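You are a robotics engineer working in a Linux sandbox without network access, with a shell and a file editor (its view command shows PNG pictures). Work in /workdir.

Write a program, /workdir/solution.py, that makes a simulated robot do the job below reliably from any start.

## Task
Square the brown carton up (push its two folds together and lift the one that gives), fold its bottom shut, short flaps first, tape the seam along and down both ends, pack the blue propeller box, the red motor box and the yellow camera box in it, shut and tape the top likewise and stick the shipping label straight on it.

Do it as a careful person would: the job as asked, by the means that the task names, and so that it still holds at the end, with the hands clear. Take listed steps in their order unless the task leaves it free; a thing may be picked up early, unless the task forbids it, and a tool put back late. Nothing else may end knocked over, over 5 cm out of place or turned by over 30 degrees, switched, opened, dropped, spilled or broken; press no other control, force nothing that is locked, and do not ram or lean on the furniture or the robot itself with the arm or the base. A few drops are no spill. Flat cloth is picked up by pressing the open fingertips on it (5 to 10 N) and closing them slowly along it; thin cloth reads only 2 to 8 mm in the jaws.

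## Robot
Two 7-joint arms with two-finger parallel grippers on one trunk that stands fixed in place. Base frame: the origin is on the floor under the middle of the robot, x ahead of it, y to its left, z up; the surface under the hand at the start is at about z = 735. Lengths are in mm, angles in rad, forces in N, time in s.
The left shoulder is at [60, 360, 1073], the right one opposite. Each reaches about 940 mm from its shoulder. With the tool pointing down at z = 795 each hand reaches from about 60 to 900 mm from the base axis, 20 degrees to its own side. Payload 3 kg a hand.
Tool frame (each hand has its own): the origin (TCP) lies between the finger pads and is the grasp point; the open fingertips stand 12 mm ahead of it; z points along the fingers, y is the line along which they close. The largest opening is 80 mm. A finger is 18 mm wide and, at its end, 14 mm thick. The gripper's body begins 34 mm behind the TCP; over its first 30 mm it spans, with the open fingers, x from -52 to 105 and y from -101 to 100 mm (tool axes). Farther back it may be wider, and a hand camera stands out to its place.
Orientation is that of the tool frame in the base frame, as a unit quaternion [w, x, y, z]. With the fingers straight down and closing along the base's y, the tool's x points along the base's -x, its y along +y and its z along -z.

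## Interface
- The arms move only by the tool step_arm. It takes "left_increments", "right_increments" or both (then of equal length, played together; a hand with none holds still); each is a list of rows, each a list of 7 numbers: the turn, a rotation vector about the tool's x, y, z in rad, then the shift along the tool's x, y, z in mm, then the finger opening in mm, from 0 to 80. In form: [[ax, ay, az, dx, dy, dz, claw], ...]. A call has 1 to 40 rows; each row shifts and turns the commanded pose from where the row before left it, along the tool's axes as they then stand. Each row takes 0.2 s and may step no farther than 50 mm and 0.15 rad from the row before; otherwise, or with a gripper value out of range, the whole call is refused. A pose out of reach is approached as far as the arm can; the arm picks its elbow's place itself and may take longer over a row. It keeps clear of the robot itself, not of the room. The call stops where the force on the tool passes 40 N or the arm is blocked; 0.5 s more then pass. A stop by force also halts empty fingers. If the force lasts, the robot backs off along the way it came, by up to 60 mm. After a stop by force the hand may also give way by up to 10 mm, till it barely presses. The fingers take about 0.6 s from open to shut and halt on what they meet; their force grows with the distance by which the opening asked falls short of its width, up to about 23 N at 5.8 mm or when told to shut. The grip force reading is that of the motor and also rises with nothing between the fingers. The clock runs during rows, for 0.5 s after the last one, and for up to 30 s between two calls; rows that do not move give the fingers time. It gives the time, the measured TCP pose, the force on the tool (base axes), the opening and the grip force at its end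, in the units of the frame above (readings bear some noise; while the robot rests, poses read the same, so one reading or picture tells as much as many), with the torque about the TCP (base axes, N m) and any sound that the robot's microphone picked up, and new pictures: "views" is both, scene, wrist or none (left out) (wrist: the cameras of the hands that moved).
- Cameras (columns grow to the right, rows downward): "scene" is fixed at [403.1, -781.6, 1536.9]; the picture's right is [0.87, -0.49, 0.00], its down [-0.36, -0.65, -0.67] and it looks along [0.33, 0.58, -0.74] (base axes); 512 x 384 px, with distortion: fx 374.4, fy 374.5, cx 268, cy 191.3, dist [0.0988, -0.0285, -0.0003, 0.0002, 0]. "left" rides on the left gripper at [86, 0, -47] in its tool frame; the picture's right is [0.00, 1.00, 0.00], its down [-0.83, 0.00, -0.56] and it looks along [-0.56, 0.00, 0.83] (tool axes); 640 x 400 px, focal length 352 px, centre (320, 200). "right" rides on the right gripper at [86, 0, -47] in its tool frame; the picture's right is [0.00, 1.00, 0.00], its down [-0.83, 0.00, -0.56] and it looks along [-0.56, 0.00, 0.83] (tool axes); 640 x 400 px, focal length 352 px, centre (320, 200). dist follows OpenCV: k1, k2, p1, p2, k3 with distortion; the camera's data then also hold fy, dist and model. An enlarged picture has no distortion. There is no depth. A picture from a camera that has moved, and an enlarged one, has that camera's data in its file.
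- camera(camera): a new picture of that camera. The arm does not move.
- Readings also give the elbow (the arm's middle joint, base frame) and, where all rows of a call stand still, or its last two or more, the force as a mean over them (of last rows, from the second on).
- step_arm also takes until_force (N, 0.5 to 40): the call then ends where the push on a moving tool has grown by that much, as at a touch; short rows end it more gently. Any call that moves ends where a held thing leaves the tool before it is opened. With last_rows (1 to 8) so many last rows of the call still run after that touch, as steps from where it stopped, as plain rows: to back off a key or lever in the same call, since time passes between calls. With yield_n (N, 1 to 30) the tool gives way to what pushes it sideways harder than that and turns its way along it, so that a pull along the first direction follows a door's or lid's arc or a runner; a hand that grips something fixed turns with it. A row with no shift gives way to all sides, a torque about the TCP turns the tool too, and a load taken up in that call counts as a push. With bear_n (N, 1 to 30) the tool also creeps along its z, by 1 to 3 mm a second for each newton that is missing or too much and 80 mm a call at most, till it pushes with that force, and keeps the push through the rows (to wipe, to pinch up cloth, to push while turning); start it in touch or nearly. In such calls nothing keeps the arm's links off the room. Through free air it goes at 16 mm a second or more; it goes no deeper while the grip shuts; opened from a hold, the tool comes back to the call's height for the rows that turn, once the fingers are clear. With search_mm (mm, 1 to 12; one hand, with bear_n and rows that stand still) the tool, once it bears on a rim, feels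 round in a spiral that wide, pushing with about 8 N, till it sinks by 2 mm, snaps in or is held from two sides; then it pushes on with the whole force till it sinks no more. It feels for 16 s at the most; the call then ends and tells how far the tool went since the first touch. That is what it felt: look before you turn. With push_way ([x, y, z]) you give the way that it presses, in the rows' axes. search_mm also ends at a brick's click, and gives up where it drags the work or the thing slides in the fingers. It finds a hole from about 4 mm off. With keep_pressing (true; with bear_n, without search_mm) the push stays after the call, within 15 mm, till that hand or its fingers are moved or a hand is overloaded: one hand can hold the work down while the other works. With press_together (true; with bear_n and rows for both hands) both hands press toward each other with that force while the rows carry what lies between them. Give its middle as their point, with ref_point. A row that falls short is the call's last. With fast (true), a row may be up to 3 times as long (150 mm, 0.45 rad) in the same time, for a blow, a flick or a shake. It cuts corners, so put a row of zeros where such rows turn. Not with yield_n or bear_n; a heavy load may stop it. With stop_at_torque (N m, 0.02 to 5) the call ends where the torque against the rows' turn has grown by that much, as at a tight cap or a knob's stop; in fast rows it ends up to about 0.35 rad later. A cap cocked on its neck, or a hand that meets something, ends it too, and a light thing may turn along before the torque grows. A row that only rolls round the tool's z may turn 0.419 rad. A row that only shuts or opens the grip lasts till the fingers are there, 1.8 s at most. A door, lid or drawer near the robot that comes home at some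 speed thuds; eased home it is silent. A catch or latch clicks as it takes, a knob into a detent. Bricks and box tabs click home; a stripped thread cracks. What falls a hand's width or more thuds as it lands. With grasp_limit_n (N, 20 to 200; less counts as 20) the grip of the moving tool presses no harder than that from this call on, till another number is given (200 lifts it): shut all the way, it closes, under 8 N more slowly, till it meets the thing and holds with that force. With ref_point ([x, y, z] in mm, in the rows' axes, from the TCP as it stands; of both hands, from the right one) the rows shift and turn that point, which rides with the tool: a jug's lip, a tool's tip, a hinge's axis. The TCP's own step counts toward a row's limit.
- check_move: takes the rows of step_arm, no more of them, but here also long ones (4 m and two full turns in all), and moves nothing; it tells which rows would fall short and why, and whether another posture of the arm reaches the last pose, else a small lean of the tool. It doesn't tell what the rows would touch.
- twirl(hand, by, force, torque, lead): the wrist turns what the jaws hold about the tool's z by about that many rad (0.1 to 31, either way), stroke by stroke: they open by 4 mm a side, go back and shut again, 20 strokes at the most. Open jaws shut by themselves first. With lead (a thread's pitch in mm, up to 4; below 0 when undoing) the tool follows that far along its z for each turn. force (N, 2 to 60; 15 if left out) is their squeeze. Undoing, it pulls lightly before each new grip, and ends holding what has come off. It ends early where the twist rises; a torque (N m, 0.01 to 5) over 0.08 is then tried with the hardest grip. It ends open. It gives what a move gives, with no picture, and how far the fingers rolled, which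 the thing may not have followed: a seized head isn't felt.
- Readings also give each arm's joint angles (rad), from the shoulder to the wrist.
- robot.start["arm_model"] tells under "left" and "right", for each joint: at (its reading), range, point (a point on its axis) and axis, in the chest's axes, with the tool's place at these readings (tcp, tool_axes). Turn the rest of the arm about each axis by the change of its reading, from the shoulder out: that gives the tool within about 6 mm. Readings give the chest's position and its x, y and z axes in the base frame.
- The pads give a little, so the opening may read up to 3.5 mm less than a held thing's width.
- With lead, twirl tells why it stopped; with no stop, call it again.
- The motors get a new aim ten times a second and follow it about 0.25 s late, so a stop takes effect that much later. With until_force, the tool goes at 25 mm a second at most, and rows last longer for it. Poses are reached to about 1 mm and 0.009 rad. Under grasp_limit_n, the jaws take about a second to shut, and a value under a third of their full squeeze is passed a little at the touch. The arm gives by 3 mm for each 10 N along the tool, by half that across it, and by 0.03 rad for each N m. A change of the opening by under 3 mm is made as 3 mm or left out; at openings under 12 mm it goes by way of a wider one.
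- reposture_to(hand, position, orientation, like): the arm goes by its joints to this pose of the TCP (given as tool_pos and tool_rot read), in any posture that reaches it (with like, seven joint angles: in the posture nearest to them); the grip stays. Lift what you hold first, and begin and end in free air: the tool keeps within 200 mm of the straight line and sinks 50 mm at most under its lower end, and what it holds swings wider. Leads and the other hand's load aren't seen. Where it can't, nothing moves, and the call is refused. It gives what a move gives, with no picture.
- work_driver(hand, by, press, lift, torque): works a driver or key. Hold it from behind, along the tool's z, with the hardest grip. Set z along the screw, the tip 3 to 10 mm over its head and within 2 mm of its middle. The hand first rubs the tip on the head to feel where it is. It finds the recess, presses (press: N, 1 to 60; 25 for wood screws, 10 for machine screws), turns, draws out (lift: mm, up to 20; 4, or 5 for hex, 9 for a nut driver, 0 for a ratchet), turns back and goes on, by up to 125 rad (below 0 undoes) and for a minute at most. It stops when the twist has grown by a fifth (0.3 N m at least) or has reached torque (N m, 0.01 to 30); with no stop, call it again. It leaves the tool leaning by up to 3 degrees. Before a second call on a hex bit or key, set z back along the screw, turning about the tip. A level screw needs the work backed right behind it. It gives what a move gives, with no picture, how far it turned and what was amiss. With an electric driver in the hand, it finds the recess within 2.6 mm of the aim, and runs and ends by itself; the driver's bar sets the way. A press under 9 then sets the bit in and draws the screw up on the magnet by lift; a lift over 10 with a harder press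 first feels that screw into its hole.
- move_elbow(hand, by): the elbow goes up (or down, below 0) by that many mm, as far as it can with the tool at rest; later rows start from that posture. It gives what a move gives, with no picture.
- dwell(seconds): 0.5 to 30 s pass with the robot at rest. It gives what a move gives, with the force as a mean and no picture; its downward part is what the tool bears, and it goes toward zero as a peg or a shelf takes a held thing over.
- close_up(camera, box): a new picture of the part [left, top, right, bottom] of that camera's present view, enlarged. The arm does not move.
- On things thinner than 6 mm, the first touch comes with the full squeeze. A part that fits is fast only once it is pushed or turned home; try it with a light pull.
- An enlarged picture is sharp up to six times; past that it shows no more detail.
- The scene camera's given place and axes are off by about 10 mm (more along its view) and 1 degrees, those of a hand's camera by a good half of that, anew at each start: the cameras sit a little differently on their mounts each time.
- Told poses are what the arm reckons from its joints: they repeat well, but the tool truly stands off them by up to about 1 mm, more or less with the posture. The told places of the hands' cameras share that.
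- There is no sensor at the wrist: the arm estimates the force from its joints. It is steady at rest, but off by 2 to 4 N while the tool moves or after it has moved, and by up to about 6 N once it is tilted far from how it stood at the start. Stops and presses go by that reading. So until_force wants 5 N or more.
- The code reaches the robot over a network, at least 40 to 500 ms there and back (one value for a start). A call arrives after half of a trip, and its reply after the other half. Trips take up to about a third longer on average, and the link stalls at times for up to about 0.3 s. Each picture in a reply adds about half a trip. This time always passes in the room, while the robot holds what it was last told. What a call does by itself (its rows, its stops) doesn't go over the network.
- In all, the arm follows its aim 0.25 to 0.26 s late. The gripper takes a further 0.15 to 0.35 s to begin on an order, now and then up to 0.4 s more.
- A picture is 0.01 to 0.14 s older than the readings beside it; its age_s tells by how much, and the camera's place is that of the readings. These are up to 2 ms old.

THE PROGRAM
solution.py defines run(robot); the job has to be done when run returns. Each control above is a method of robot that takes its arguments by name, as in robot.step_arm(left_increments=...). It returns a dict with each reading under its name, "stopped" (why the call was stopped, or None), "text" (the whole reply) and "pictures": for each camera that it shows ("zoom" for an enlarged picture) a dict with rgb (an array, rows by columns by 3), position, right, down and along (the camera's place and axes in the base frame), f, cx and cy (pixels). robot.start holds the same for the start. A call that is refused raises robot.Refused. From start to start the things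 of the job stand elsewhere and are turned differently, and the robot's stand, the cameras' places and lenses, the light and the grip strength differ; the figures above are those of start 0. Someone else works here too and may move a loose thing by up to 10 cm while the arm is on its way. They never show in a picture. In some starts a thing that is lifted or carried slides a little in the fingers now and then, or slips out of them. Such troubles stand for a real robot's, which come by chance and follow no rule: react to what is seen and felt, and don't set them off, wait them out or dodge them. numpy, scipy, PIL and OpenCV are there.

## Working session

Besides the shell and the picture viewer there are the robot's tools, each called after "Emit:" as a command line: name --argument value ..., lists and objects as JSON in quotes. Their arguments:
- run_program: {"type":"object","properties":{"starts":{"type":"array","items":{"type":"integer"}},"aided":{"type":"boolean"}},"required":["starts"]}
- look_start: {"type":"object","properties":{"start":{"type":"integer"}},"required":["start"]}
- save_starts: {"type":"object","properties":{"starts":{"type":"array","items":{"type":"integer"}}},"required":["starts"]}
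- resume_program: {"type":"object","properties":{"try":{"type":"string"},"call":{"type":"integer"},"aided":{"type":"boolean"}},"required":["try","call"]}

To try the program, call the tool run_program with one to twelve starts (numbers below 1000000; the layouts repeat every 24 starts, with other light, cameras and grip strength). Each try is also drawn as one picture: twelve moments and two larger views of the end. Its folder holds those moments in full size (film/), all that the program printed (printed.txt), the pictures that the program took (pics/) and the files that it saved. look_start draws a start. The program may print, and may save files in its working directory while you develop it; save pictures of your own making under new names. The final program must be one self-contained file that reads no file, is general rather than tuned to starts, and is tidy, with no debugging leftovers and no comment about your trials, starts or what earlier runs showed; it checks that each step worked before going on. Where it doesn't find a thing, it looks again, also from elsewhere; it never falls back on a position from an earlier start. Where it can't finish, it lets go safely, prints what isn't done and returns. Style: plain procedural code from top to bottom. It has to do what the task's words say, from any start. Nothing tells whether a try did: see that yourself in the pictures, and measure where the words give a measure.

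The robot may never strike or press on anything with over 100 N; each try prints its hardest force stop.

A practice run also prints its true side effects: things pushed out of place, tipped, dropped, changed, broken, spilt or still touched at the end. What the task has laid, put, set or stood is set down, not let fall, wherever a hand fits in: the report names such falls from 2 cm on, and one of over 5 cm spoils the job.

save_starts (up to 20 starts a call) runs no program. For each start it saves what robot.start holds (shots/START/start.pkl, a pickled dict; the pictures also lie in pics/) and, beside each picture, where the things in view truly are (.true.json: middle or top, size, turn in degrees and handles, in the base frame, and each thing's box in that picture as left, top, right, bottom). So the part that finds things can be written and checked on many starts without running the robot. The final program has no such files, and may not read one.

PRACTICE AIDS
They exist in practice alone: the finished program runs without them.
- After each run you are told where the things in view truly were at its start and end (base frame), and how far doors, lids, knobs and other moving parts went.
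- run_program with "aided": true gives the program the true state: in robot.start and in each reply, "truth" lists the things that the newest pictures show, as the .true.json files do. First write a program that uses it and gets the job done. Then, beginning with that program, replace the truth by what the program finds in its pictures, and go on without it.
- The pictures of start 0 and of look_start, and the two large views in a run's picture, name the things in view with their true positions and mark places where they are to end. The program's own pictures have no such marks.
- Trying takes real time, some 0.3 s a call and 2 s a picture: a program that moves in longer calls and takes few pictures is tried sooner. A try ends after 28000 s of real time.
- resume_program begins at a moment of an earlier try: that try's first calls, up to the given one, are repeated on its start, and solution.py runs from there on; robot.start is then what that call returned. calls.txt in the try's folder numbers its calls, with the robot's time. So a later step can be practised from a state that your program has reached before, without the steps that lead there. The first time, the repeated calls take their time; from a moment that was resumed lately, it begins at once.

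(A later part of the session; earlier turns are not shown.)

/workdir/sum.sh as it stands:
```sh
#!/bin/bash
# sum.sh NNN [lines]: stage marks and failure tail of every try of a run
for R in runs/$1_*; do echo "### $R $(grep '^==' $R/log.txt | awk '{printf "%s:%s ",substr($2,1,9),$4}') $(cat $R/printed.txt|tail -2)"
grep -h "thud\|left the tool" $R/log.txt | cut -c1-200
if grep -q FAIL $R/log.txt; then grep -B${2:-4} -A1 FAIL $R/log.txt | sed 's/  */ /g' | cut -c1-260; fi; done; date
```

Emit:
run_program --starts '[1,5,6,7,9,10,11,12,13,15,19,21]' --aided true

```text
start 1: the program ran to its end; ended at 986 s after 381 calls; force stops 0; side effects: order label is still touched; picture: runs/090_start1/film.png
truly, at the start (base frame, mm): brown carton middle [757.0, -221.0, 737.0], turned -87.0 degrees; blue propeller box middle [660.0, 210.0, 750.0], turned -57.0 degrees; brown carton inside top [712.0, -223.0, 823.0], turned -87.0 degrees; red motor box middle [752.0, 32.0, 752.0], turned -54.0 degrees; yellow camera box middle [621.0, -5.0, 752.0], turned -22.0 degrees; shipping label middle [793.0, 194.0, 810.0], turned -119.0 degrees; label feeder middle [815.0, 181.0, 772.0], turned -119.0 degrees; brown carton back bottom flap middle [671.0, -395.0, 747.0], turned to 0.0 degrees (shut 90.0, open 0.0); brown carton front bottom flap middle [663.0, -225.0, 737.0], turned to 0.0 degrees (shut 90.0, open 0.0); brown carton left bottom flap middle [665.0, -190.0, 744.0], turned to 0.0 degrees (shut 90.0, open 0.0); brown carton right bottom flap middle [676.0, -430.0, 740.0], turned to -0.0 degrees (shut 90.0, open 0.0); brown carton back wall middle [764.0, -391.0, 747.0], turned to 178.0 degrees (shut 90.0, open 0.0); brown carton left wall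 middle [755.0, -186.0, 744.0], turned to 2.0 degrees (shut 90.0, open 0.0)
truly, at the end (base frame, mm): brown carton middle [694.0, -214.0, 787.0], turned -170.0 degrees; shipping label middle [707.0, -106.0, 1042.0], turned -118.0 degrees; brown carton back top flap middle [665.0, -87.0, 838.0], turned to 90.4 degrees (shut 90.0, open 0.0); brown carton front top flap middle [686.0, -171.0, 838.0], turned to 90.3 degrees (shut 90.0, open 0.0); brown carton left top flap middle [754.0, -117.0, 831.0], turned to 93.9 degrees (shut 90.0, open 0.0); brown carton back wall middle [657.0, -44.0, 787.0], turned to 92.3 degrees (shut 90.0, open 0.0); brown carton left wall middle [796.0, -108.0, 787.0], turned to 87.7 degrees (shut 90.0, open 0.0); brown carton right wall middle [556.0, -150.0, 787.0], turned to 87.7 degrees (shut 90.0, open 0.0); brown carton back bottom flap middle [665.0, -87.0, 737.0], turned to 90.0 degrees (shut 90.0, open 0.0); label feeder middle [815.0, 181.0, 772.0], turned -119.0 degrees; red tape gun middle [778.0, -616.0, 764.0], turned -9.0 degrees
truly, parts that move: brown carton back bottom flap turns from 90 (shut) to 0 (open) degrees: 0 at the start, -2.9 to 90.3 on the way, 90 at the end; brown carton front bottom flap turns from 90 (shut) to 0 (open) degrees: 0 at the start, 0 to 90.3 on the way, 90 at the end; brown carton left bottom flap turns from 90 (shut) to 0 (open) degrees: 0 at the start, 0 to 167.1 on the way, 89.7 at the end; brown carton right bottom flap turns from 90 (shut) to 0 (open) degrees: -0 at the start, -0 to 172 on the way, 89.7 at the end; brown carton back wall turns from 90 (shut) to 0 (open) degrees: 178 at the start, 86.9 to 178 on the way, 92.3 at the end; brown carton left wall turns from 90 (shut) to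 0 (open) degrees: 2 at the start, 2 to 93.1 on the way, 87.7 at the end; brown carton back top flap turns from 90 (shut) to 0 (open) degrees: 0 at the start, -96.2 to 90.4 on the way, 90.4 at the end; brown carton front top flap turns from 90 (shut) to 0 (open) degrees: 0 at the start, -97 to 90.4 on the way, 90.3 at the end

start 5: the program ran to its end; ended at 957 s after 349 calls; force stops 0; side effects: none; picture: runs/090_start5/film.png
truly, at the start (base frame, mm): brown carton middle [770.0, -228.0, 737.0], turned -95.0 degrees; blue propeller box middle [734.0, 2.0, 750.0], turned -73.0 degrees; brown carton inside top [725.0, -224.0, 823.0], turned -95.0 degrees; red motor box middle [630.0, 151.0, 752.0], turned -101.0 degrees; yellow camera box middle [588.0, 17.0, 752.0], turned 58.0 degrees; shipping label middle [846.0, 39.0, 810.0], turned -103.0 degrees; brown carton front bottom flap middle [676.0, -219.0, 737.0], turned to 0.0 degrees (shut 90.0, open 0.0); brown carton left bottom flap middle [684.0, -185.0, 744.0], turned to 0.0 degrees (shut 90.0, open 0.0); brown carton back bottom flap middle [660.0, -388.0, 747.0], turned to 0.0 degrees (shut 90.0, open 0.0); brown carton right bottom flap middle [661.0, -424.0, 740.0], turned to -0.0 degrees (shut 90.0, open 0.0); brown carton left wall middle [773.0, -193.0, 744.0], turned to 2.0 degrees (shut 90.0, open 0.0); brown carton back wall middle [754.0, -397.0, 747.0], turned to 178.0 degrees (shut 90.0, open 0.0)
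truly, at the end (base frame, mm): brown carton middle [661.0, -222.0, 787.0], turned -165.0 degrees; shipping label middle [632.0, -92.0, 840.0], turned -75.0 degrees; brown carton front top flap middle [650.0, -180.0, 838.0], turned to 90.3 degrees (shut 90.0, open 0.0); brown carton right top flap middle [560.0, -157.0, 832.0], turned to 93.2 degrees (shut 90.0, open 0.0)
truly, parts that move: brown carton front bottom flap turns from 90 (shut) to 0 (open) degrees: 0 at the start, 0 to 90.3 on the way, 90 at the end; brown carton left bottom flap turns from 90 (shut) to 0 (open) degrees: 0 at the start, 0 to 171.4 on the way, 89.7 at the end; brown carton back bottom flap turns from 90 (shut) to 0 (open) degrees: 0 at the start, -2.8 to 90.3 on the way, 90 at the end; brown carton right bottom flap turns from 90 (shut) to 0 (open) degrees: -0 at the start, -0 to 170.1 on the way, 89.7 at the end; brown carton left wall turns from 90 (shut) to 0 (open) degrees: 2 at the start, 2 to 91.7 on the way, 87.7 at the end; brown carton back wall turns from 90 (shut) to 0 (open) degrees: 178 at the start, 88.3 to 178 on the way, 92.3 at the end; brown carton right wall turns from 90 (shut) to 0 (open) degrees: 2 at the start, 2 to 91.7 on the way, 87.7 at the end; brown carton back top flap turns from 90 (shut) to 0 (open) degrees: 0 at the start, -95.8 to 90.4 on the way, 90.2 at the end

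start 6: the program ran to its end; ended at 901 s after 360 calls; force stops 0; side effects: none; picture: runs/090_start6/film.png
truly, at the start (base frame, mm): brown carton middle [662.0, -179.0, 737.0], turned -77.0 degrees; blue propeller box middle [734.0, 244.0, 750.0], turned 18.0 degrees; brown carton inside top [619.0, -189.0, 823.0], turned -77.0 degrees; red motor box middle [624.0, 128.0, 752.0], turned 19.0 degrees; yellow camera box middle [570.0, 34.0, 752.0], turned 71.0 degrees; shipping label middle [797.0, 54.0, 810.0], turned -66.0 degrees; brown carton back bottom flap middle [609.0, -365.0, 747.0], turned to 0.0 degrees (shut 90.0, open 0.0); brown carton right bottom flap middle [620.0, -399.0, 740.0], turned to -0.0 degrees (shut 90.0, open 0.0); brown carton back wall middle [700.0, -344.0, 747.0], turned to 178.0 degrees (shut 90.0, open 0.0); brown carton right wall middle [708.0, -379.0, 740.0], turned to 2.0 degrees (shut 90.0, open 0.0); brown carton front bottom flap middle [571.0, -200.0, 737.0], turned to 0.0 degrees (shut 90.0, open 0.0); brown carton left bottom flap middle [567.0, -165.0, 744.0], turned to 0.0 degrees (shut 90.0, open 0.0); brown carton left wall middle [654.0, -145.0, 744.0], turned to 2.0 degrees (shut 90.0, open 0.0); brown carton back top flap middle [792.0, -324.0, 747.0], turned to 0.0 degrees (shut 90.0, open 0.0); brown carton right top flap middle [796.0, -359.0, 740.0], turned to -0.0 degrees (shut 90.0, open 0.0); red tape gun middle [703.0, -563.0, 764.0], turned 7.0 degrees
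truly, at the end (base frame, mm): brown carton middle [653.0, -267.0, 787.0], turned -171.0 degrees; shipping label middle [635.0, -135.0, 840.0], turned -81.0 degrees; red tape gun middle [704.0, -562.0, 764.0], turned 7.0 degrees; brown carton front top flap middle [646.0, -225.0, 838.0], turned to 90.3 degrees (shut 90.0, open 0.0); brown carton right top flap middle [558.0, -193.0, 832.0], turned to 92.8 degrees (shut 90.0, open 0.0); brown carton right wall middle [516.0, -201.0, 787.0], turned to 87.7 degrees (shut 90.0, open 0.0)
truly, parts that move: brown carton back bottom flap turns from 90 (shut) to 0 (open) degrees: 0 at the start, -2.8 to 90.3 on the way, 90 at the end; brown carton right bottom flap turns from 90 (shut) to 0 (open) degrees: -0 at the start, -0 to 170.4 on the way, 89.7 at the end; brown carton back wall turns from 90 (shut) to 0 (open) degrees: 178 at the start, 89 to 178 on the way, 92.3 at the end; brown carton right wall turns from 90 (shut) to 0 (open) degrees: 2 at the start, 2 to 91.1 on the way, 87.7 at the end; brown carton front bottom flap turns from 90 (shut) to 0 (open) degrees: 0 at the start, 0 to 90.3 on the way, 90 at the end; brown carton left bottom flap turns from 90 (shut) to 0 (open) degrees: 0 at the start, 0 to 171.3 on the way, 89.7 at the end; brown carton left wall turns from 90 (shut) to 0 (open) degrees: 2 at the start, 2 to 91.1 on the way, 87.7 at the end; brown carton back top flap turns from 90 (shut) to 0 (open) degrees: 0 at the start, -95.5 to 90.4 on the way, 90.2 at the end

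start 7: the program ran to its end; ended at 878 s after 345 calls; force stops 0; side effects: none; picture: runs/090_start7/film.png
truly, at the start (base frame, mm): brown carton middle [761.0, -243.0, 737.0], turned -94.0 degrees; blue propeller box middle [628.0, 91.0, 750.0], turned 17.0 degrees; brown carton inside top [716.0, -239.0, 823.0], turned -94.0 degrees; red motor box middle [591.0, -53.0, 752.0], turned -67.0 degrees; yellow camera box middle [647.0, 246.0, 752.0], turned -56.0 degrees; shipping label middle [820.0, 94.0, 810.0], turned -98.0 degrees; brown carton front bottom flap middle [667.0, -235.0, 737.0], turned to 0.0 degrees (shut 90.0, open 0.0); brown carton left bottom flap middle [674.0, -201.0, 744.0], turned to 0.0 degrees (shut 90.0, open 0.0); brown carton back bottom flap middle [654.0, -405.0, 747.0], turned to 0.0 degrees (shut 90.0, open 0.0); brown carton right bottom flap middle [655.0, -440.0, 740.0], turned to -0.0 degrees (shut 90.0, open 0.0); brown carton left wall middle [763.0, -208.0, 744.0], turned to 2.0 degrees (shut 90.0, open 0.0); brown carton back wall middle [748.0, -412.0, 747.0], turned to 178.0 degrees (shut 90.0, open 0.0); label feeder middle [846.0, 90.0, 772.0], turned -98.0 degrees
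truly, at the end (base frame, mm): brown carton middle [663.0, -221.0, 787.0], turned -165.0 degrees; shipping label middle [629.0, -94.0, 840.0], turned -75.0 degrees; red tape gun middle [705.0, -639.0, 764.0], turned -11.0 degrees; brown carton front top flap middle [651.0, -179.0, 838.0], turned to 90.3 degrees (shut 90.0, open 0.0); brown carton right top flap middle [560.0, -158.0, 832.0], turned to 92.7 degrees (shut 90.0, open 0.0)
truly, parts that move: brown carton front bottom flap turns from 90 (shut) to 0 (open) degrees: 0 at the start, 0 to 90.3 on the way, 90 at the end; brown carton left bottom flap turns from 90 (shut) to 0 (open) degrees: 0 at the start, 0 to 166 on the way, 89.7 at the end; brown carton back bottom flap turns from 90 (shut) to 0 (open) degrees: 0 at the start, -2.8 to 90.3 on the way, 90 at the end; brown carton right bottom flap turns from 90 (shut) to 0 (open) degrees: -0 at the start, -0 to 172 on the way, 89.7 at the end; brown carton left wall turns from 90 (shut) to 0 (open) degrees: 2 at the start, 2 to 91.4 on the way, 87.7 at the end; brown carton back wall turns from 90 (shut) to 0 (open) degrees: 178 at the start, 88.6 to 178 on the way, 92.3 at the end; brown carton back top flap turns from 90 (shut) to 0 (open) degrees: 0 at the start, -95.1 to 90.4 on the way, 90.2 at the end; brown carton front top flap turns from 90 (shut) to 0 (open) degrees: 0 at the start, -95.9 to 90.4 on the way, 90.3 at the end

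start 9: the program ran to its end; ended at 914 s after 339 calls; force stops 0; side effects: none; picture: runs/090_start9/film.png
truly, at the start (base frame, mm): brown carton middle [673.0, -100.0, 737.0], turned -67.0 degrees; blue propeller box middle [635.0, 159.0, 750.0], turned -178.0 degrees; brown carton inside top [632.0, -117.0, 823.0], turned -67.0 degrees; red motor box middle [725.0, 86.0, 752.0], turned -168.0 degrees; yellow camera box middle [760.0, 256.0, 752.0], turned -148.0 degrees; shipping label middle [831.0, 68.0, 810.0], turned -101.0 degrees; brown carton back bottom flap middle [652.0, -293.0, 747.0], turned to 0.0 degrees (shut 90.0, open 0.0); brown carton front bottom flap middle [587.0, -136.0, 737.0], turned to 0.0 degrees (shut 90.0, open 0.0); brown carton left bottom flap middle [577.0, -102.0, 744.0], turned to 0.0 degrees (shut 90.0, open 0.0); brown carton back wall middle [739.0, -256.0, 747.0], turned to 178.0 degrees (shut 90.0, open 0.0); brown carton left wall middle [659.0, -67.0, 744.0], turned to 2.0 degrees (shut 90.0, open 0.0); brown carton back top flap middle [825.0, -220.0, 747.0], turned to 0.0 degrees (shut 90.0, open 0.0); brown carton front top flap middle [760.0, -63.0, 737.0], turned to 0.0 degrees (shut 90.0, open 0.0); brown carton left top flap middle [742.0, -33.0, 744.0], turned to 0.0 degrees (shut 90.0, open 0.0); label feeder middle [857.0, 63.0, 772.0], turned -101.0 degrees
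truly, at the end (base frame, mm): brown carton middle [659.0, -219.0, 787.0], turned -166.0 degrees; shipping label middle [626.0, -92.0, 840.0], turned -76.0 degrees; brown carton front top flap middle [648.0, -177.0, 838.0], turned to 90.3 degrees (shut 90.0, open 0.0); brown carton right top flap middle [557.0, -154.0, 831.0], turned to 93.6 degrees (shut 90.0, open 0.0)
truly, parts that move: brown carton back bottom flap turns from 90 (shut) to 0 (open) degrees: 0 at the start, -2.8 to 90.3 on the way, 90 at the end; brown carton front bottom flap turns from 90 (shut) to 0 (open) degrees: 0 at the start, 0 to 90.3 on the way, 90 at the end; brown carton left bottom flap turns from 90 (shut) to 0 (open) degrees: 0 at the start, 0 to 171.6 on the way, 89.8 at the end; brown carton back wall turns from 90 (shut) to 0 (open) degrees: 178 at the start, 87.5 to 178 on the way, 92.3 at the end; brown carton left wall turns from 90 (shut) to 0 (open) degrees: 2 at the start, 2 to 92.5 on the way, 87.7 at the end; brown carton back top flap turns from 90 (shut) to 0 (open) degrees: 0 at the start, -95.2 to 90.4 on the way, 90.2 at the end; brown carton front top flap turns from 90 (shut) to 0 (open) degrees: 0 at the start, -97.1 to 90.4 on the way, 90.3 at the end; brown carton left top flap turns from 90 (shut) to 0 (open) degrees: 0 at the start, 0 to 163 on the way, 93.3 at the end

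start 10: the program ran to its end; ended at 962 s after 355 calls; force stops 0; side effects: none; picture: runs/090_start10/film.png
truly, at the start (base frame, mm): brown carton middle [644.0, -124.0, 737.0], turned -97.0 degrees; blue propeller box middle [600.0, 280.0, 750.0], turned -41.0 degrees; brown carton inside top [600.0, -119.0, 823.0], turned -97.0 degrees; red motor box middle [602.0, 73.0, 752.0], turned 123.0 degrees; yellow camera box middle [514.0, 61.0, 752.0], turned -106.0 degrees; shipping label middle [790.0, 82.0, 810.0], turned -96.0 degrees; brown carton back bottom flap middle [531.0, -282.0, 747.0], turned to 0.0 degrees (shut 90.0, open 0.0); brown carton back wall middle [624.0, -293.0, 747.0], turned to 178.0 degrees (shut 90.0, open 0.0); brown carton back top flap middle [718.0, -304.0, 747.0], turned to 0.0 degrees (shut 90.0, open 0.0); brown carton front bottom flap middle [551.0, -113.0, 737.0], turned to 0.0 degrees (shut 90.0, open 0.0); brown carton left bottom flap middle [559.0, -79.0, 744.0], turned to 0.0 degrees (shut 90.0, open 0.0); brown carton left wall middle [648.0, -89.0, 744.0], turned to 2.0 degrees (shut 90.0, open 0.0); brown carton front top flap middle [737.0, -135.0, 737.0], turned to 0.0 degrees (shut 90.0, open 0.0); red tape gun middle [738.0, -514.0, 764.0], turned 6.0 degrees; brown carton left top flap middle [737.0, -100.0, 744.0], turned to 0.0 degrees (shut 90.0, open 0.0); label feeder middle [816.0, 79.0, 772.0], turned -96.0 degrees
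truly, at the end (base frame, mm): brown carton middle [634.0, -201.0, 787.0], turned -157.0 degrees; shipping label middle [628.0, -60.0, 840.0], turned -68.0 degrees; red tape gun middle [739.0, -513.0, 764.0], turned 6.0 degrees; brown carton front top flap middle [617.0, -161.0, 838.0], turned to 90.3 degrees (shut 90.0, open 0.0)
truly, parts that move: brown carton back bottom flap turns from 90 (shut) to 0 (open) degrees: 0 at the start, -2.8 to 90.3 on the way, 90 at the end; brown carton back wall turns from 90 (shut) to 0 (open) degrees: 178 at the start, 88.2 to 178 on the way, 92.3 at the end; brown carton back top flap turns from 90 (shut) to 0 (open) degrees: 0 at the start, -96.1 to 90.4 on the way, 90.2 at the end; brown carton front bottom flap turns from 90 (shut) to 0 (open) degrees: 0 at the start, 0 to 90.3 on the way, 90 at the end; brown carton left bottom flap turns from 90 (shut) to 0 (open) degrees: 0 at the start, 0 to 170.1 on the way, 89.7 at the end; brown carton left wall turns from 90 (shut) to 0 (open) degrees: 2 at the start, 2 to 91.9 on the way, 87.7 at the end; brown carton front top flap turns from 90 (shut) to 0 (open) degrees: 0 at the start, -96.9 to 90.4 on the way, 90.3 at the end; brown carton left top flap turns from 90 (shut) to 0 (open) degrees: 0 at the start, 0 to 161.8 on the way, 93.1 at the end

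start 11: the program ran to its end; ended at 718 s after 249 calls; force stops 0; side effects: none; picture: runs/090_start11/film.png
truly, at the start (base frame, mm): brown carton middle [768.0, -254.0, 737.0], turned -116.0 degrees; blue propeller box middle [788.0, 166.0, 750.0], turned 133.0 degrees; brown carton inside top [728.0, -234.0, 823.0], turned -116.0 degrees; red motor box middle [738.0, -37.0, 752.0], turned -7.0 degrees; yellow camera box middle [629.0, 122.0, 752.0], turned 58.0 degrees; shipping label middle [875.0, -15.0, 810.0], turned -113.0 degrees; brown carton back bottom flap middle [609.0, -365.0, 747.0], turned to 0.0 degrees (shut 90.0, open 0.0); brown carton right bottom flap middle [597.0, -398.0, 740.0], turned to -0.0 degrees (shut 90.0, open 0.0); brown carton front bottom flap middle [684.0, -212.0, 737.0], turned to 0.0 degrees (shut 90.0, open 0.0); brown carton left bottom flap middle [703.0, -182.0, 744.0], turned to 0.0 degrees (shut 90.0, open 0.0); brown carton back wall middle [693.0, -406.0, 747.0], turned to 178.0 degrees (shut 90.0, open 0.0); brown carton left wall middle [784.0, -222.0, 744.0], turned to 2.0 degrees (shut 90.0, open 0.0); brown carton back top flap middle [778.0, -448.0, 747.0], turned to 0.0 degrees (shut 90.0, open 0.0); label feeder middle [899.0, -26.0, 772.0], turned -113.0 degrees
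truly, at the end (base frame, mm): brown carton middle [614.0, -203.0, 787.0], turned 156.0 degrees; blue propeller box middle [647.0, -124.0, 754.0], turned 65.0 degrees; red motor box middle [662.0, -87.0, 786.0], turned 65.0 degrees; yellow camera box middle [632.0, -156.0, 786.0], turned -114.0 degrees; shipping label middle [875.0, -15.0, 810.0], turned -113.0 degrees; brown carton right top flap middle [535.0, -73.0, 877.0], turned to -0.0 degrees (shut 90.0, open 0.0); brown carton left top flap middle [757.0, -173.0, 877.0], turned to 0.0 degrees (shut 90.0, open 0.0); brown carton right wall middle [535.0, -73.0, 787.0], turned to 87.7 degrees (shut 90.0, open 0.0); brown carton front top flap middle [600.0, -233.0, 867.0], turned to -48.6 degrees (shut 90.0, open 0.0); brown carton back top flap middle [692.0, -13.0, 867.0], turned to -48.6 degrees (shut 90.0, open 0.0); brown carton left wall middle [758.0, -173.0, 787.0], turned to 87.7 degrees (shut 90.0, open 0.0); brown carton back wall middle [679.0, -42.0, 787.0], turned to 92.3 degrees (shut 90.0, open 0.0); brown carton right bottom flap middle [575.0, -89.0, 741.0], turned to 89.9 degrees (shut 90.0, open 0.0); brown carton left bottom flap middle [717.0, -157.0, 741.0], turned to 89.9 degrees (shut 90.0, open 0.0); brown carton back bottom flap middle [661.0, -82.0, 737.0], turned to 90.1 degrees (shut 90.0, open 0.0); brown carton front bottom flap middle [631.0, -164.0, 737.0], turned to 90.1 degrees (shut 90.0, open 0.0)
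truly, parts that move: brown carton back bottom flap turns from 90 (shut) to 0 (open) degrees: 0 at the start, -2.7 to 90.3 on the way, 90.1 at the end; brown carton right bottom flap turns from 90 (shut) to 0 (open) degrees: -0 at the start, -0 to 172 on the way, 89.9 at the end; brown carton front bottom flap turns from 90 (shut) to 0 (open) degrees: 0 at the start, 0 to 90.3 on the way, 90.1 at the end; brown carton left bottom flap turns from 90 (shut) to 0 (open) degrees: 0 at the start, 0 to 165.9 on the way, 89.9 at the end; brown carton back wall turns from 90 (shut) to 0 (open) degrees: 178 at the start, 86.9 to 178 on the way, 92.3 at the end; brown carton left wall turns from 90 (shut) to 0 (open) degrees: 2 at the start, 2 to 93.1 on the way, 87.7 at the end; brown carton back top flap turns from 90 (shut) to 0 (open) degrees: 0 at the start, -95.9 to 2 on the way, -48.6 at the end; brown carton front top flap turns from 90 (shut) to 0 (open) degrees: 0 at the start, -96 to 1.4 on the way, -48.6 at the end

start 12: the program ran to its end; ended at 1258 s after 498 calls; force stops 0; side effects: none; picture: runs/090_start12/film.png
truly, at the start (base frame, mm): blue propeller box middle [628.0, 103.0, 750.0], turned 33.0 degrees; brown carton inside top [608.0, -270.0, 823.0], turned -102.0 degrees; red motor box middle [564.0, 0.0, 752.0], turned 4.0 degrees; yellow camera box middle [672.0, -52.0, 752.0], turned -147.0 degrees; shipping label middle [809.0, -38.0, 810.0], turned -74.0 degrees; brown carton back bottom flap middle [525.0, -426.0, 747.0], turned to 0.0 degrees (shut 90.0, open 0.0); brown carton front bottom flap middle [560.0, -260.0, 737.0], turned to 0.0 degrees (shut 90.0, open 0.0); brown carton right bottom flap middle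 [521.0, -462.0, 740.0], turned to -0.0 degrees (shut 90.0, open 0.0); brown carton back wall middle [616.0, -446.0, 747.0], turned to 178.0 degrees (shut 90.0, open 0.0); brown carton left bottom flap middle [571.0, -227.0, 744.0], turned to 0.0 degrees (shut 90.0, open 0.0); brown carton right wall middle [609.0, -480.0, 740.0], turned to 2.0 degrees (shut 90.0, open 0.0); brown carton left wall middle [659.0, -245.0, 744.0], turned to 2.0 degrees (shut 90.0, open 0.0); brown carton back top flap middle [708.0, -465.0, 747.0], turned to 0.0 degrees (shut 90.0, open 0.0); brown carton front top flap middle [744.0, -299.0, 737.0], turned to 0.0 degrees (shut 90.0, open 0.0); brown carton left top flap middle [747.0, -264.0, 744.0], turned to 0.0 degrees (shut 90.0, open 0.0); red tape gun middle [659.0, -662.0, 764.0], turned -2.0 degrees
truly, at the end (base frame, mm): brown carton middle [589.0, -326.0, 787.0], turned 180.0 degrees; shipping label middle [584.0, -193.0, 840.0], turned -90.0 degrees; brown carton front top flap middle [589.0, -283.0, 838.0], turned to 90.3 degrees (shut 90.0, open 0.0); brown carton right top flap middle [507.0, -238.0, 832.0], turned to 92.7 degrees (shut 90.0, open 0.0); red tape gun middle [662.0, -664.0, 764.0], turned -2.0 degrees; brown carton left top flap middle [664.0, -241.0, 833.0], turned to 92.1 degrees (shut 90.0, open 0.0); brown carton back top flap middle [582.0, -196.0, 838.0], turned to 90.2 degrees (shut 90.0, open 0.0); brown carton right wall middle [464.0, -239.0, 787.0], turned to 87.7 degrees (shut 90.0, open 0.0)
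truly, parts that move: brown carton back bottom flap turns from 90 (shut) to 0 (open) degrees: 0 at the start, -2.9 to 90.3 on the way, 90 at the end; brown carton front bottom flap turns from 90 (shut) to 0 (open) degrees: 0 at the start, 0 to 90.3 on the way, 90 at the end; brown carton right bottom flap turns from 90 (shut) to 0 (open) degrees: -0 at the start, -0 to 172 on the way, 89.8 at the end; brown carton back wall turns from 90 (shut) to 0 (open) degrees: 178 at the start, 87.2 to 178 on the way, 92.3 at the end; brown carton left bottom flap turns from 90 (shut) to 0 (open) degrees: 0 at the start, 0 to 167.1 on the way, 89.8 at the end; brown carton right wall turns from 90 (shut) to 0 (open) degrees: 2 at the start, 2 to 92.8 on the way, 87.7 at the end; brown carton left wall turns from 90 (shut) to 0 (open) degrees: 2 at the start, 2 to 92.8 on the way, 87.7 at the end; brown carton back top flap turns from 90 (shut) to 0 (open) degrees: 0 at the start, -95.8 to 90.4 on the way, 90.2 at the end

start 13: the program ran to its end; ended at 810 s after 338 calls; force stops 0; side effects: order label is still touched; picture: runs/090_start13/film.png
truly, at the start (base frame, mm): brown carton middle [655.0, -108.0, 737.0], turned -82.0 degrees; blue propeller box middle [729.0, 350.0, 750.0], turned 99.0 degrees; brown carton inside top [611.0, -114.0, 823.0], turned -82.0 degrees; red motor box middle [688.0, 127.0, 752.0], turned -167.0 degrees; yellow camera box middle [629.0, 311.0, 752.0], turned 160.0 degrees; shipping label middle [839.0, 268.0, 810.0], turned -115.0 degrees; brown carton front bottom flap middle [562.0, -120.0, 737.0], turned to 0.0 degrees (shut 90.0, open 0.0); brown carton left bottom flap middle [561.0, -85.0, 744.0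], turned to 0.0 degrees (shut 90.0, open 0.0); brown carton back bottom flap middle [584.0, -289.0, 747.0], turned to 0.0 degrees (shut 90.0, open 0.0); brown carton left wall middle [650.0, -73.0, 744.0], turned to 2.0 degrees (shut 90.0, open 0.0); brown carton back wall middle [677.0, -277.0, 747.0], turned to 178.0 degrees (shut 90.0, open 0.0); brown carton left top flap middle [740.0, -62.0, 744.0], turned to 0.0 degrees (shut 90.0, open 0.0); brown carton front top flap middle [748.0, -96.0, 737.0], turned to 0.0 degrees (shut 90.0, open 0.0); brown carton back top flap middle [770.0, -264.0, 747.0], turned to 0.0 degrees (shut 90.0, open 0.0); label feeder middle [863.0, 257.0, 772.0], turned -115.0 degrees
truly, at the end (base frame, mm): brown carton middle [702.0, -165.0, 787.0], turned -177.0 degrees; shipping label middle [734.0, -48.0, 1038.0], turned -110.0 degrees; brown carton back top flap middle [688.0, -35.0, 838.0], turned to 90.3 degrees (shut 90.0, open 0.0); brown carton front top flap middle [700.0, -122.0, 838.0], turned to 90.3 degrees (shut 90.0, open 0.0); brown carton left top flap middle [773.0, -76.0, 834.0], turned to 90.8 degrees (shut 90.0, open 0.0); brown carton right top flap middle [615.0, -82.0, 832.0], turned to 93.2 degrees (shut 90.0, open 0.0); brown carton back wall middle [685.0, 8.0, 787.0], turned to 92.3 degrees (shut 90.0, open 0.0); brown carton left wall middle [815.0, -71.0, 787.0], turned to 87.7 degrees (shut 90.0, open 0.0); brown carton right wall middle [572.0, -86.0, 787.0], turned to 87.7 degrees (shut 90.0, open 0.0); brown carton back bottom flap middle [688.0, -35.0, 737.0], turned to 90.0 degrees (shut 90.0, open 0.0)
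truly, parts that move: brown carton front bottom flap turns from 90 (shut) to 0 (open) degrees: 0 at the start, 0 to 90.3 on the way, 90 at the end; brown carton left bottom flap turns from 90 (shut) to 0 (open) degrees: 0 at the start, 0 to 169 on the way, 89.7 at the end; brown carton back bottom flap turns from 90 (shut) to 0 (open) degrees: 0 at the start, -2.8 to 90.3 on the way, 90 at the end; brown carton left wall turns from 90 (shut) to 0 (open) degrees: 2 at the start, 2 to 92.7 on the way, 87.7 at the end; brown carton back wall turns from 90 (shut) to 0 (open) degrees: 178 at the start, 87.3 to 178 on the way, 92.3 at the end; brown carton left top flap turns from 90 (shut) to 0 (open) degrees: 0 at the start, 0 to 161.8 on the way, 90.8 at the end; brown carton front top flap turns from 90 (shut) to 0 (open) degrees: 0 at the start, -96.9 to 90.3 on the way, 90.3 at the end; brown carton back top flap turns from 90 (shut) to 0 (open) degrees: 0 at the start, -95.8 to 90.4 on the way, 90.3 at the end

start 15: the program ran to its end; ended at 989 s after 401 calls; force stops 0; side effects: none; picture: runs/090_start15/film.png
truly, at the start (base frame, mm): brown carton middle [755.0, -220.0, 737.0], turned -90.0 degrees; blue propeller box middle [728.0, 207.0, 750.0], turned 57.0 degrees; brown carton inside top [710.0, -220.0, 823.0], turned -90.0 degrees; red motor box middle [734.0, -30.0, 752.0], turned 20.0 degrees; yellow camera box middle [643.0, -22.0, 752.0], turned -180.0 degrees; shipping label middle [855.0, 35.0, 810.0], turned -90.0 degrees; brown carton back bottom flap middle [661.0, -390.0, 747.0], turned to 0.0 degrees (shut 90.0, open 0.0); brown carton right bottom flap middle [665.0, -425.0, 740.0], turned to -0.0 degrees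 (shut 90.0, open 0.0); brown carton front bottom flap middle [661.0, -220.0, 737.0], turned to 0.0 degrees (shut 90.0, open 0.0); brown carton left bottom flap middle [665.0, -185.0, 744.0], turned to 0.0 degrees (shut 90.0, open 0.0); brown carton back wall middle [755.0, -390.0, 747.0], turned to 178.0 degrees (shut 90.0, open 0.0); brown carton left wall middle [755.0, -185.0, 744.0], turned to 2.0 degrees (shut 90.0, open 0.0); brown carton back top flap middle [849.0, -390.0, 747.0], turned to 0.0 degrees (shut 90.0, open 0.0)
truly, at the end (base frame, mm): brown carton middle [692.0, -235.0, 787.0], turned -169.0 degrees; shipping label middle [672.0, -106.0, 840.0], turned -80.0 degrees; red tape gun middle [770.0, -638.0, 764.0], turned 5.0 degrees; brown carton front top flap middle [684.0, -192.0, 838.0], turned to 90.3 degrees (shut 90.0, open 0.0); brown carton right top flap middle [595.0, -163.0, 832.0], turned to 92.7 degrees (shut 90.0, open 0.0)
truly, parts that move: brown carton back bottom flap turns from 90 (shut) to 0 (open) degrees: 0 at the start, -2.8 to 90.3 on the way, 90 at the end; brown carton right bottom flap turns from 90 (shut) to 0 (open) degrees: -0 at the start, -0 to 172 on the way, 89.7 at the end; brown carton front bottom flap turns from 90 (shut) to 0 (open) degrees: 0 at the start, 0 to 90.3 on the way, 90 at the end; brown carton left bottom flap turns from 90 (shut) to 0 (open) degrees: 0 at the start, 0 to 166 on the way, 89.7 at the end; brown carton back wall turns from 90 (shut) to 0 (open) degrees: 178 at the start, 88 to 178 on the way, 92.3 at the end; brown carton left wall turns from 90 (shut) to 0 (open) degrees: 2 at the start, 2 to 92 on the way, 87.7 at the end; brown carton back top flap turns from 90 (shut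) to 0 (open) degrees: 0 at the start, -96 to 90.4 on the way, 90.2 at the end; brown carton front top flap turns from 90 (shut) to 0 (open) degrees: 0 at the start, -95.2 to 90.3 on the way, 90.3 at the end

start 19: the program ran to its end; ended at 995 s after 347 calls; force stops 0; side effects: none; picture: runs/090_start19/film.png
truly, at the start (base frame, mm): brown carton middle [684.0, -137.0, 737.0], turned -121.0 degrees; blue propeller box middle [490.0, 69.0, 750.0], turned 89.0 degrees; brown carton inside top [646.0, -114.0, 823.0], turned -121.0 degrees; red motor box middle [598.0, 295.0, 752.0], turned -165.0 degrees; yellow camera box middle [572.0, 103.0, 752.0], turned -160.0 degrees; shipping label middle [752.0, 120.0, 810.0], turned -97.0 degrees; brown carton back bottom flap middle [515.0, -233.0, 747.0], turned to 0.0 degrees (shut 90.0, open 0.0); brown carton right bottom flap middle [500.0, -265.0, 740.0], turned to -0.0 degrees (shut 90.0, open 0.0); brown carton back wall middle [596.0, -282.0, 747.0], turned to 178.0 degrees (shut 90.0, open 0.0); label feeder middle [778.0, 117.0, 772.0], turned -97.0 degrees; brown carton right wall middle [577.0, -312.0, 740.0], turned to 2.0 degrees (shut 90.0, open 0.0); brown carton front bottom flap middle [604.0, -88.0, 737.0], turned to 0.0 degrees (shut 90.0, open 0.0); brown carton left bottom flap middle [625.0, -60.0, 744.0], turned to 0.0 degrees (shut 90.0, open 0.0); brown carton left wall middle [702.0, -107.0, 744.0], turned to 2.0 degrees (shut 90.0, open 0.0); brown carton back top flap middle [676.0, -331.0, 747.0], turned to 0.0 degrees (shut 90.0, open 0.0); brown carton right top flap middle [654.0, -359.0, 740.0], turned to -0.0 degrees (shut 90.0, open 0.0)
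truly, at the end (base frame, mm): brown carton middle [635.0, -201.0, 787.0], turned -157.0 degrees; shipping label middle [590.0, -76.0, 840.0], turned -68.0 degrees; red tape gun middle [671.0, -486.0, 764.0], turned 5.0 degrees; brown carton right top flap middle [525.0, -152.0, 833.0], turned to 91.4 degrees (shut 90.0, open 0.0); brown carton front top flap middle [618.0, -161.0, 838.0], turned to 90.3 degrees (shut 90.0, open 0.0)
truly, parts that move: brown carton back bottom flap turns from 90 (shut) to 0 (open) degrees: 0 at the start, -2.8 to 90.3 on the way, 90 at the end; brown carton right bottom flap turns from 90 (shut) to 0 (open) degrees: -0 at the start, -0 to 172 on the way, 89.7 at the end; brown carton back wall turns from 90 (shut) to 0 (open) degrees: 178 at the start, 87.2 to 178 on the way, 92.3 at the end; brown carton right wall turns from 90 (shut) to 0 (open) degrees: 2 at the start, 2 to 92.8 on the way, 87.7 at the end; brown carton front bottom flap turns from 90 (shut) to 0 (open) degrees: 0 at the start, 0 to 90.3 on the way, 90 at the end; brown carton left bottom flap turns from 90 (shut) to 0 (open) degrees: 0 at the start, 0 to 165.1 on the way, 89.7 at the end; brown carton left wall turns from 90 (shut) to 0 (open) degrees: 2 at the start, 2 to 92.8 on the way, 87.7 at the end; brown carton back top flap turns from 90 (shut) to 0 (open) degrees: 0 at the start, -95.7 to 90.4 on the way, 90.2 at the end

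start 21: the program ran to its end; ended at 946 s after 359 calls; force stops 0; side effects: none; picture: runs/090_start21/film.png
truly, at the start (base frame, mm): brown carton middle [655.0, -220.0, 737.0], turned -90.0 degrees; blue propeller box middle [566.0, 212.0, 750.0], turned -164.0 degrees; brown carton inside top [610.0, -220.0, 823.0], turned -90.0 degrees; red motor box middle [514.0, 53.0, 752.0], turned -21.0 degrees; yellow camera box middle [568.0, -56.0, 752.0], turned 165.0 degrees; shipping label middle [755.0, 35.0, 810.0], turned -90.0 degrees; brown carton front bottom flap middle [561.0, -220.0, 737.0], turned to 0.0 degrees (shut 90.0, open 0.0); brown carton back bottom flap middle [561.0, -390.0, 747.0], turned to 0.0 degrees (shut 90.0, open 0.0); brown carton left bottom flap middle [565.0, -185.0, 744.0], turned to 0.0 degrees (shut 90.0, open 0.0); brown carton back wall middle [655.0, -390.0, 747.0], turned to 178.0 degrees (shut 90.0, open 0.0); brown carton left wall middle [655.0, -185.0, 744.0], turned to 2.0 degrees (shut 90.0, open 0.0); brown carton right bottom flap middle [565.0, -425.0, 740.0], turned to -0.0 degrees (shut 90.0, open 0.0); brown carton front top flap middle [749.0, -220.0, 737.0], turned to 0.0 degrees (shut 90.0, open 0.0); brown carton left top flap middle [745.0, -185.0, 744.0], turned to 0.0 degrees (shut 90.0, open 0.0); brown carton back top flap middle [749.0, -390.0, 747.0], turned to 0.0 degrees (shut 90.0, open 0.0); label feeder middle [781.0, 35.0, 772.0], turned -90.0 degrees
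truly, at the end (base frame, mm): brown carton middle [626.0, -246.0, 787.0], turned -161.0 degrees; shipping label middle [587.0, -122.0, 840.0], turned -71.0 degrees; red tape gun middle [670.0, -638.0, 764.0], turned 5.0 degrees; brown carton front top flap middle [612.0, -205.0, 838.0], turned to 90.3 degrees (shut 90.0, open 0.0); brown carton right top flap middle [520.0, -188.0, 832.0], turned to 92.8 degrees (shut 90.0, open 0.0); brown carton right wall middle [480.0, -204.0, 787.0], turned to 87.7 degrees (shut 90.0, open 0.0)
truly, parts that move: brown carton front bottom flap turns from 90 (shut) to 0 (open) degrees: 0 at the start, 0 to 90.3 on the way, 90 at the end; brown carton back bottom flap turns from 90 (shut) to 0 (open) degrees: 0 at the start, -2.9 to 90.3 on the way, 90 at the end; brown carton left bottom flap turns from 90 (shut) to 0 (open) degrees: 0 at the start, 0 to 171.5 on the way, 89.7 at the end; brown carton back wall turns from 90 (shut) to 0 (open) degrees: 178 at the start, 87.3 to 178 on the way, 92.3 at the end; brown carton left wall turns from 90 (shut) to 0 (open) degrees: 2 at the start, 2 to 92.7 on the way, 87.7 at the end; brown carton right bottom flap turns from 90 (shut) to 0 (open) degrees: -0 at the start, -0 to 170.9 on the way, 89.7 at the end; brown carton front top flap turns from 90 (shut) to 0 (open) degrees: 0 at the start, -96 to 90.3 on the way, 90.3 at the end; brown carton left top flap turns from 90 (shut) to 0 (open) degrees: 0 at the start, 0 to 161.3 on the way, 92 at the end
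```

```bash
cd /workdir; ./sum.sh 090 12
```

```text
### runs/090_start1 survey:10 clear_the:50 square_ca:75 fold_bott:109 tape_bott:186 open_top:222 pack_boxe:279 fold_top:309 tape_top:358  
#127 r(736,-619,813) e(-56,-496,-243) F(2,3,5) g0 stopped in row 1 (right hand): the held thing left the tool; the commanded pose is now the 
#289 l(535,-72,813) e(-2,0,0) F(-1,-1,1) g13 r(748,-168,812) e(0,-1,-1) F(2,0,2) g13 stopped in row 1 (left hand): the held thing left the tool; the commanded pose is now the  
#365 l(659,194,1021) e(0,0,-1) F(-1,0,2) g56 
#366 l(669,264,1021) e(10,70,-2) F(0,-1,1) g56 
#367 l(726,233,831) e(1,0,1) F(0,-1,1) g56 
#368 l(756,216,830) e(0,1,0) F(0,-1,2) g56 
#369 l(752,219,835) e(1,1,0) F(-1,-1,1) g0 
#370 l(718,237,934) e(0,0,1) F(0,-1,1) g0 
#371 l(718,238,1020) e(0,1,0) F(-2,0,1) g0 
#372 l(718,236,1021) e(0,0,1) F(-2,0,1) g0 
#373 l(705,76,1033) e(1,1,1) F(0,1,1) g0 
#374 l(657,-86,1080) e(0,1,0) F(0,0,0) g0 j6!-0.00 
#375 l(675,-87,1087) e(-52,0,-23) F(-1,1,0) g0 j6!-0.00 
#376 l(674,-87,1085) e(17,0,65) F(-1,1,1) g0 j6!-0.00 
FAIL OutOfReach('a pose is out of reach') [('stick_label', 1587), ('lay_label', 1553), ('reposture', 215), ('go', 157), ('move', 152)]
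 q [ 0.93 0.75 -0.5 1.01 -2.83 -0.58 1.61] [-0.11 -0.2 -0.21 2.24 -0.05 1.09 -0.3 ]
### runs/090_start10 survey:10 clear_the:36 square_ca:62 fold_bott:96 tape_bott:144 open_top:180 pack_boxe:239 fold_top:272 tape_top:321 stick_lab:352 hands_cle:355  
### runs/090_start11 survey:10 clear_the:48 square_ca:79 fold_bott:111 tape_bott:158 open_top:190 pack_boxe:245  
#238 l(636,-146,800) e(1,0,1) F(-1,0,4) g44 
#239 l(636,-146,800) e(1,0,0) F(-1,0,1) g59 
#240 l(636,-145,829) e(1,1,0) F(0,0,-1) g59 
#241 l(635,-145,889) e(0,1,0) F(0,-1,-2) g59 
#242 l(635,-145,985) e(0,1,0) F(0,-1,0) g59 
#243 l(619,-47,995) e(0,1,-1) F(-1,-1,0) g80 
 T fbF=90
 carton est [ 645.7 -122.9 -24.8] q3681.00 true front ([614.0, -203.0, 787.0], 156.0) back [679.0, -42.0, 787.0]
== pack_boxes call 245 t=708
#246 r(568,-291,1102) e(-1,-1,0) F(0,-1,1) g80 
 look q0.79 n1 (646,-123,-25) err (-1,-1,-1)
#248 l(540,-54,971) e(37,4,14) F(1,0,0) g0 r(733,-214,996) e(-55,-25,39) F(1,-2,3) g0 
FAIL OutOfReach('a pose is out of reach') [('fold_top', 1629), ('crease_top_short_flaps', 1491), ('travel', 230), ('move', 152)]
 q [ 0.32 0.37 0.44 1.88 -0.26 0.9 -0.86] [ 0.47 0.53 -0.31 1.53 0.14 1.13 -1.01]
### runs/090_start12 survey:10 clear_the:79 square_ca:103 fold_bott:135 tape_bott:214 open_top:246 pack_boxe:300 fold_top:330 tape_top:457 stick_lab:495 hands_cle:498  
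#19 l(628,104,801) e(0,-136,-1) F(-1,1,0) g0 stopped in row 1 (left hand): the held thing left the tool; the commanded pose is now the  
#29 l(626,119,865) e(-2,-121,63) F(1,-1,-1) g16 stopped in row 4 (left hand): the held thing left the tool; the commanded pose is now the  
#51 l(629,135,826) e(0,0,19) F(1,1,0) g5 stopped in row 8 (left hand): the held thing left the tool; the commanded pose is now the  heard: thud
#152 r(620,-680,808) e(-1,-1,-1) F(2,1,-1) g0 stopped in row 3 (right hand): the held thing left the tool; the commanded pose is now the 
#348 r(702,-406,951) e(-4,-284,-25) F(-1,1,-2) g0 stopped in row 9 (right hand): the held thing left the tool; the commanded pose is now the 
#388 r(693,-438,934) e(-13,-317,-42) F(-1,1,-2) g0 stopped in row 8 (right hand): the held thing left the tool; the commanded pose is now the 
### runs/090_start13 survey:10 clear_the:36 square_ca:62 fold_bott:95 tape_bott:143 open_top:174 pack_boxe:231 fold_top:266 tape_top:315  
#322 l(704,269,1021) e(0,0,-1) F(0,-1,-1) g56 
#323 l(709,328,1021) e(4,58,-1) F(-1,1,-1) g56 
#324 l(768,301,830) e(0,0,0) F(0,0,0) g56 
#325 l(800,287,830) e(0,0,-1) F(0,1,-1) g56 
#326 l(795,288,834) e(-1,0,-1) F(1,0,0) g0 
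#327 l(759,305,933) e(-1,0,0) F(0,1,-2) g0 
#328 l(760,305,1019) e(0,0,-1) F(0,0,0) g0 j6!0.12 
#329 l(759,305,1020) e(-1,0,0) F(0,1,-1) g0 j6!0.12 
#330 l(737,136,1032) e(0,1,-1) F(0,1,-1) g0 
#331 l(680,-35,1079) e(0,1,-1) F(-1,1,-2) g0 j6!0.05 
#332 l(706,-35,1090) e(-45,1,-20) F(0,0,0) g0 j6!0.01 
#333 l(701,-35,1079) e(21,0,59) F(0,0,-1) g0 j5!-0.01 
FAIL OutOfReach('a pose is out of reach') [('stick_label', 1587), ('lay_label', 1553), ('reposture', 215), ('go', 157), ('move', 152)]
 q [ 0.92 0.75 -0.57 1.06 -2.87 -0.56 1.71] [-1.92 0.96 1.93 2.17 -0.88 1.49 0.33]
### runs/090_start15 survey:10 clear_the:57 square_ca:81 fold_bott:114 tape_bott:200 open_top:232 pack_boxe:287 fold_top:322 tape_top:368 stick_lab:399 hands_cle:401  
#19 l(644,-21,805) e(2,-291,-2) F(-2,1,0) g0 stopped in row 1 (left hand): the held thing left the tool; the commanded pose is now the  
#29 l(644,46,865) e(2,-224,58) F(-1,0,2) g0 stopped in row 5 (left hand): the held thing left the tool; the commanded pose is now the  heard: thud
#132 r(731,-583,853) e(-60,-439,-202) F(0,-1,0) g0 stopped in row 4 (right hand): the held thing left the tool; the commanded pose is now the 
### runs/090_start19 survey:11 clear_the:37 square_ca:63 fold_bott:98 tape_bott:144 open_top:180 pack_boxe:235 fold_top:266 tape_top:315 stick_lab:345 hands_cle:347  
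### runs/090_start21 survey:10 clear_the:40 square_ca:66 fold_bott:98 tape_bott:146 open_top:181 pack_boxe:238 fold_top:269 tape_top:317 stick_lab:356 hands_cle:359  
### runs/090_start5 survey:10 clear_the:42 square_ca:67 fold_bott:100 tape_bott:148 open_top:183 pack_boxe:238 fold_top:270 tape_top:317 stick_lab:347 hands_cle:349  
### runs/090_start6 survey:10 clear_the:42 square_ca:69 fold_bott:102 tape_bott:152 open_top:187 pack_boxe:240 fold_top:271 tape_top:320 stick_lab:358 hands_cle:360  
#251 l(524,-72,814) e(0,0,1) F(0,0,-2) g16 r(736,-168,812) e(0,-1,-1) F(0,1,0) g14 stopped in row 2 (right hand): the held thing left the tool; the commanded pose is now the 
### runs/090_start7 survey:10 clear_the:37 square_ca:62 fold_bott:95 tape_bott:142 open_top:178 pack_boxe:234 fold_top:265 tape_top:311 stick_lab:343 hands_cle:345  
### runs/090_start9 survey:10 clear_the:24 square_ca:50 fold_bott:84 tape_bott:135 open_top:167 pack_boxe:222 fold_top:256 tape_top:304 stick_lab:337 hands_cle:339  
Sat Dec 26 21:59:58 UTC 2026
```

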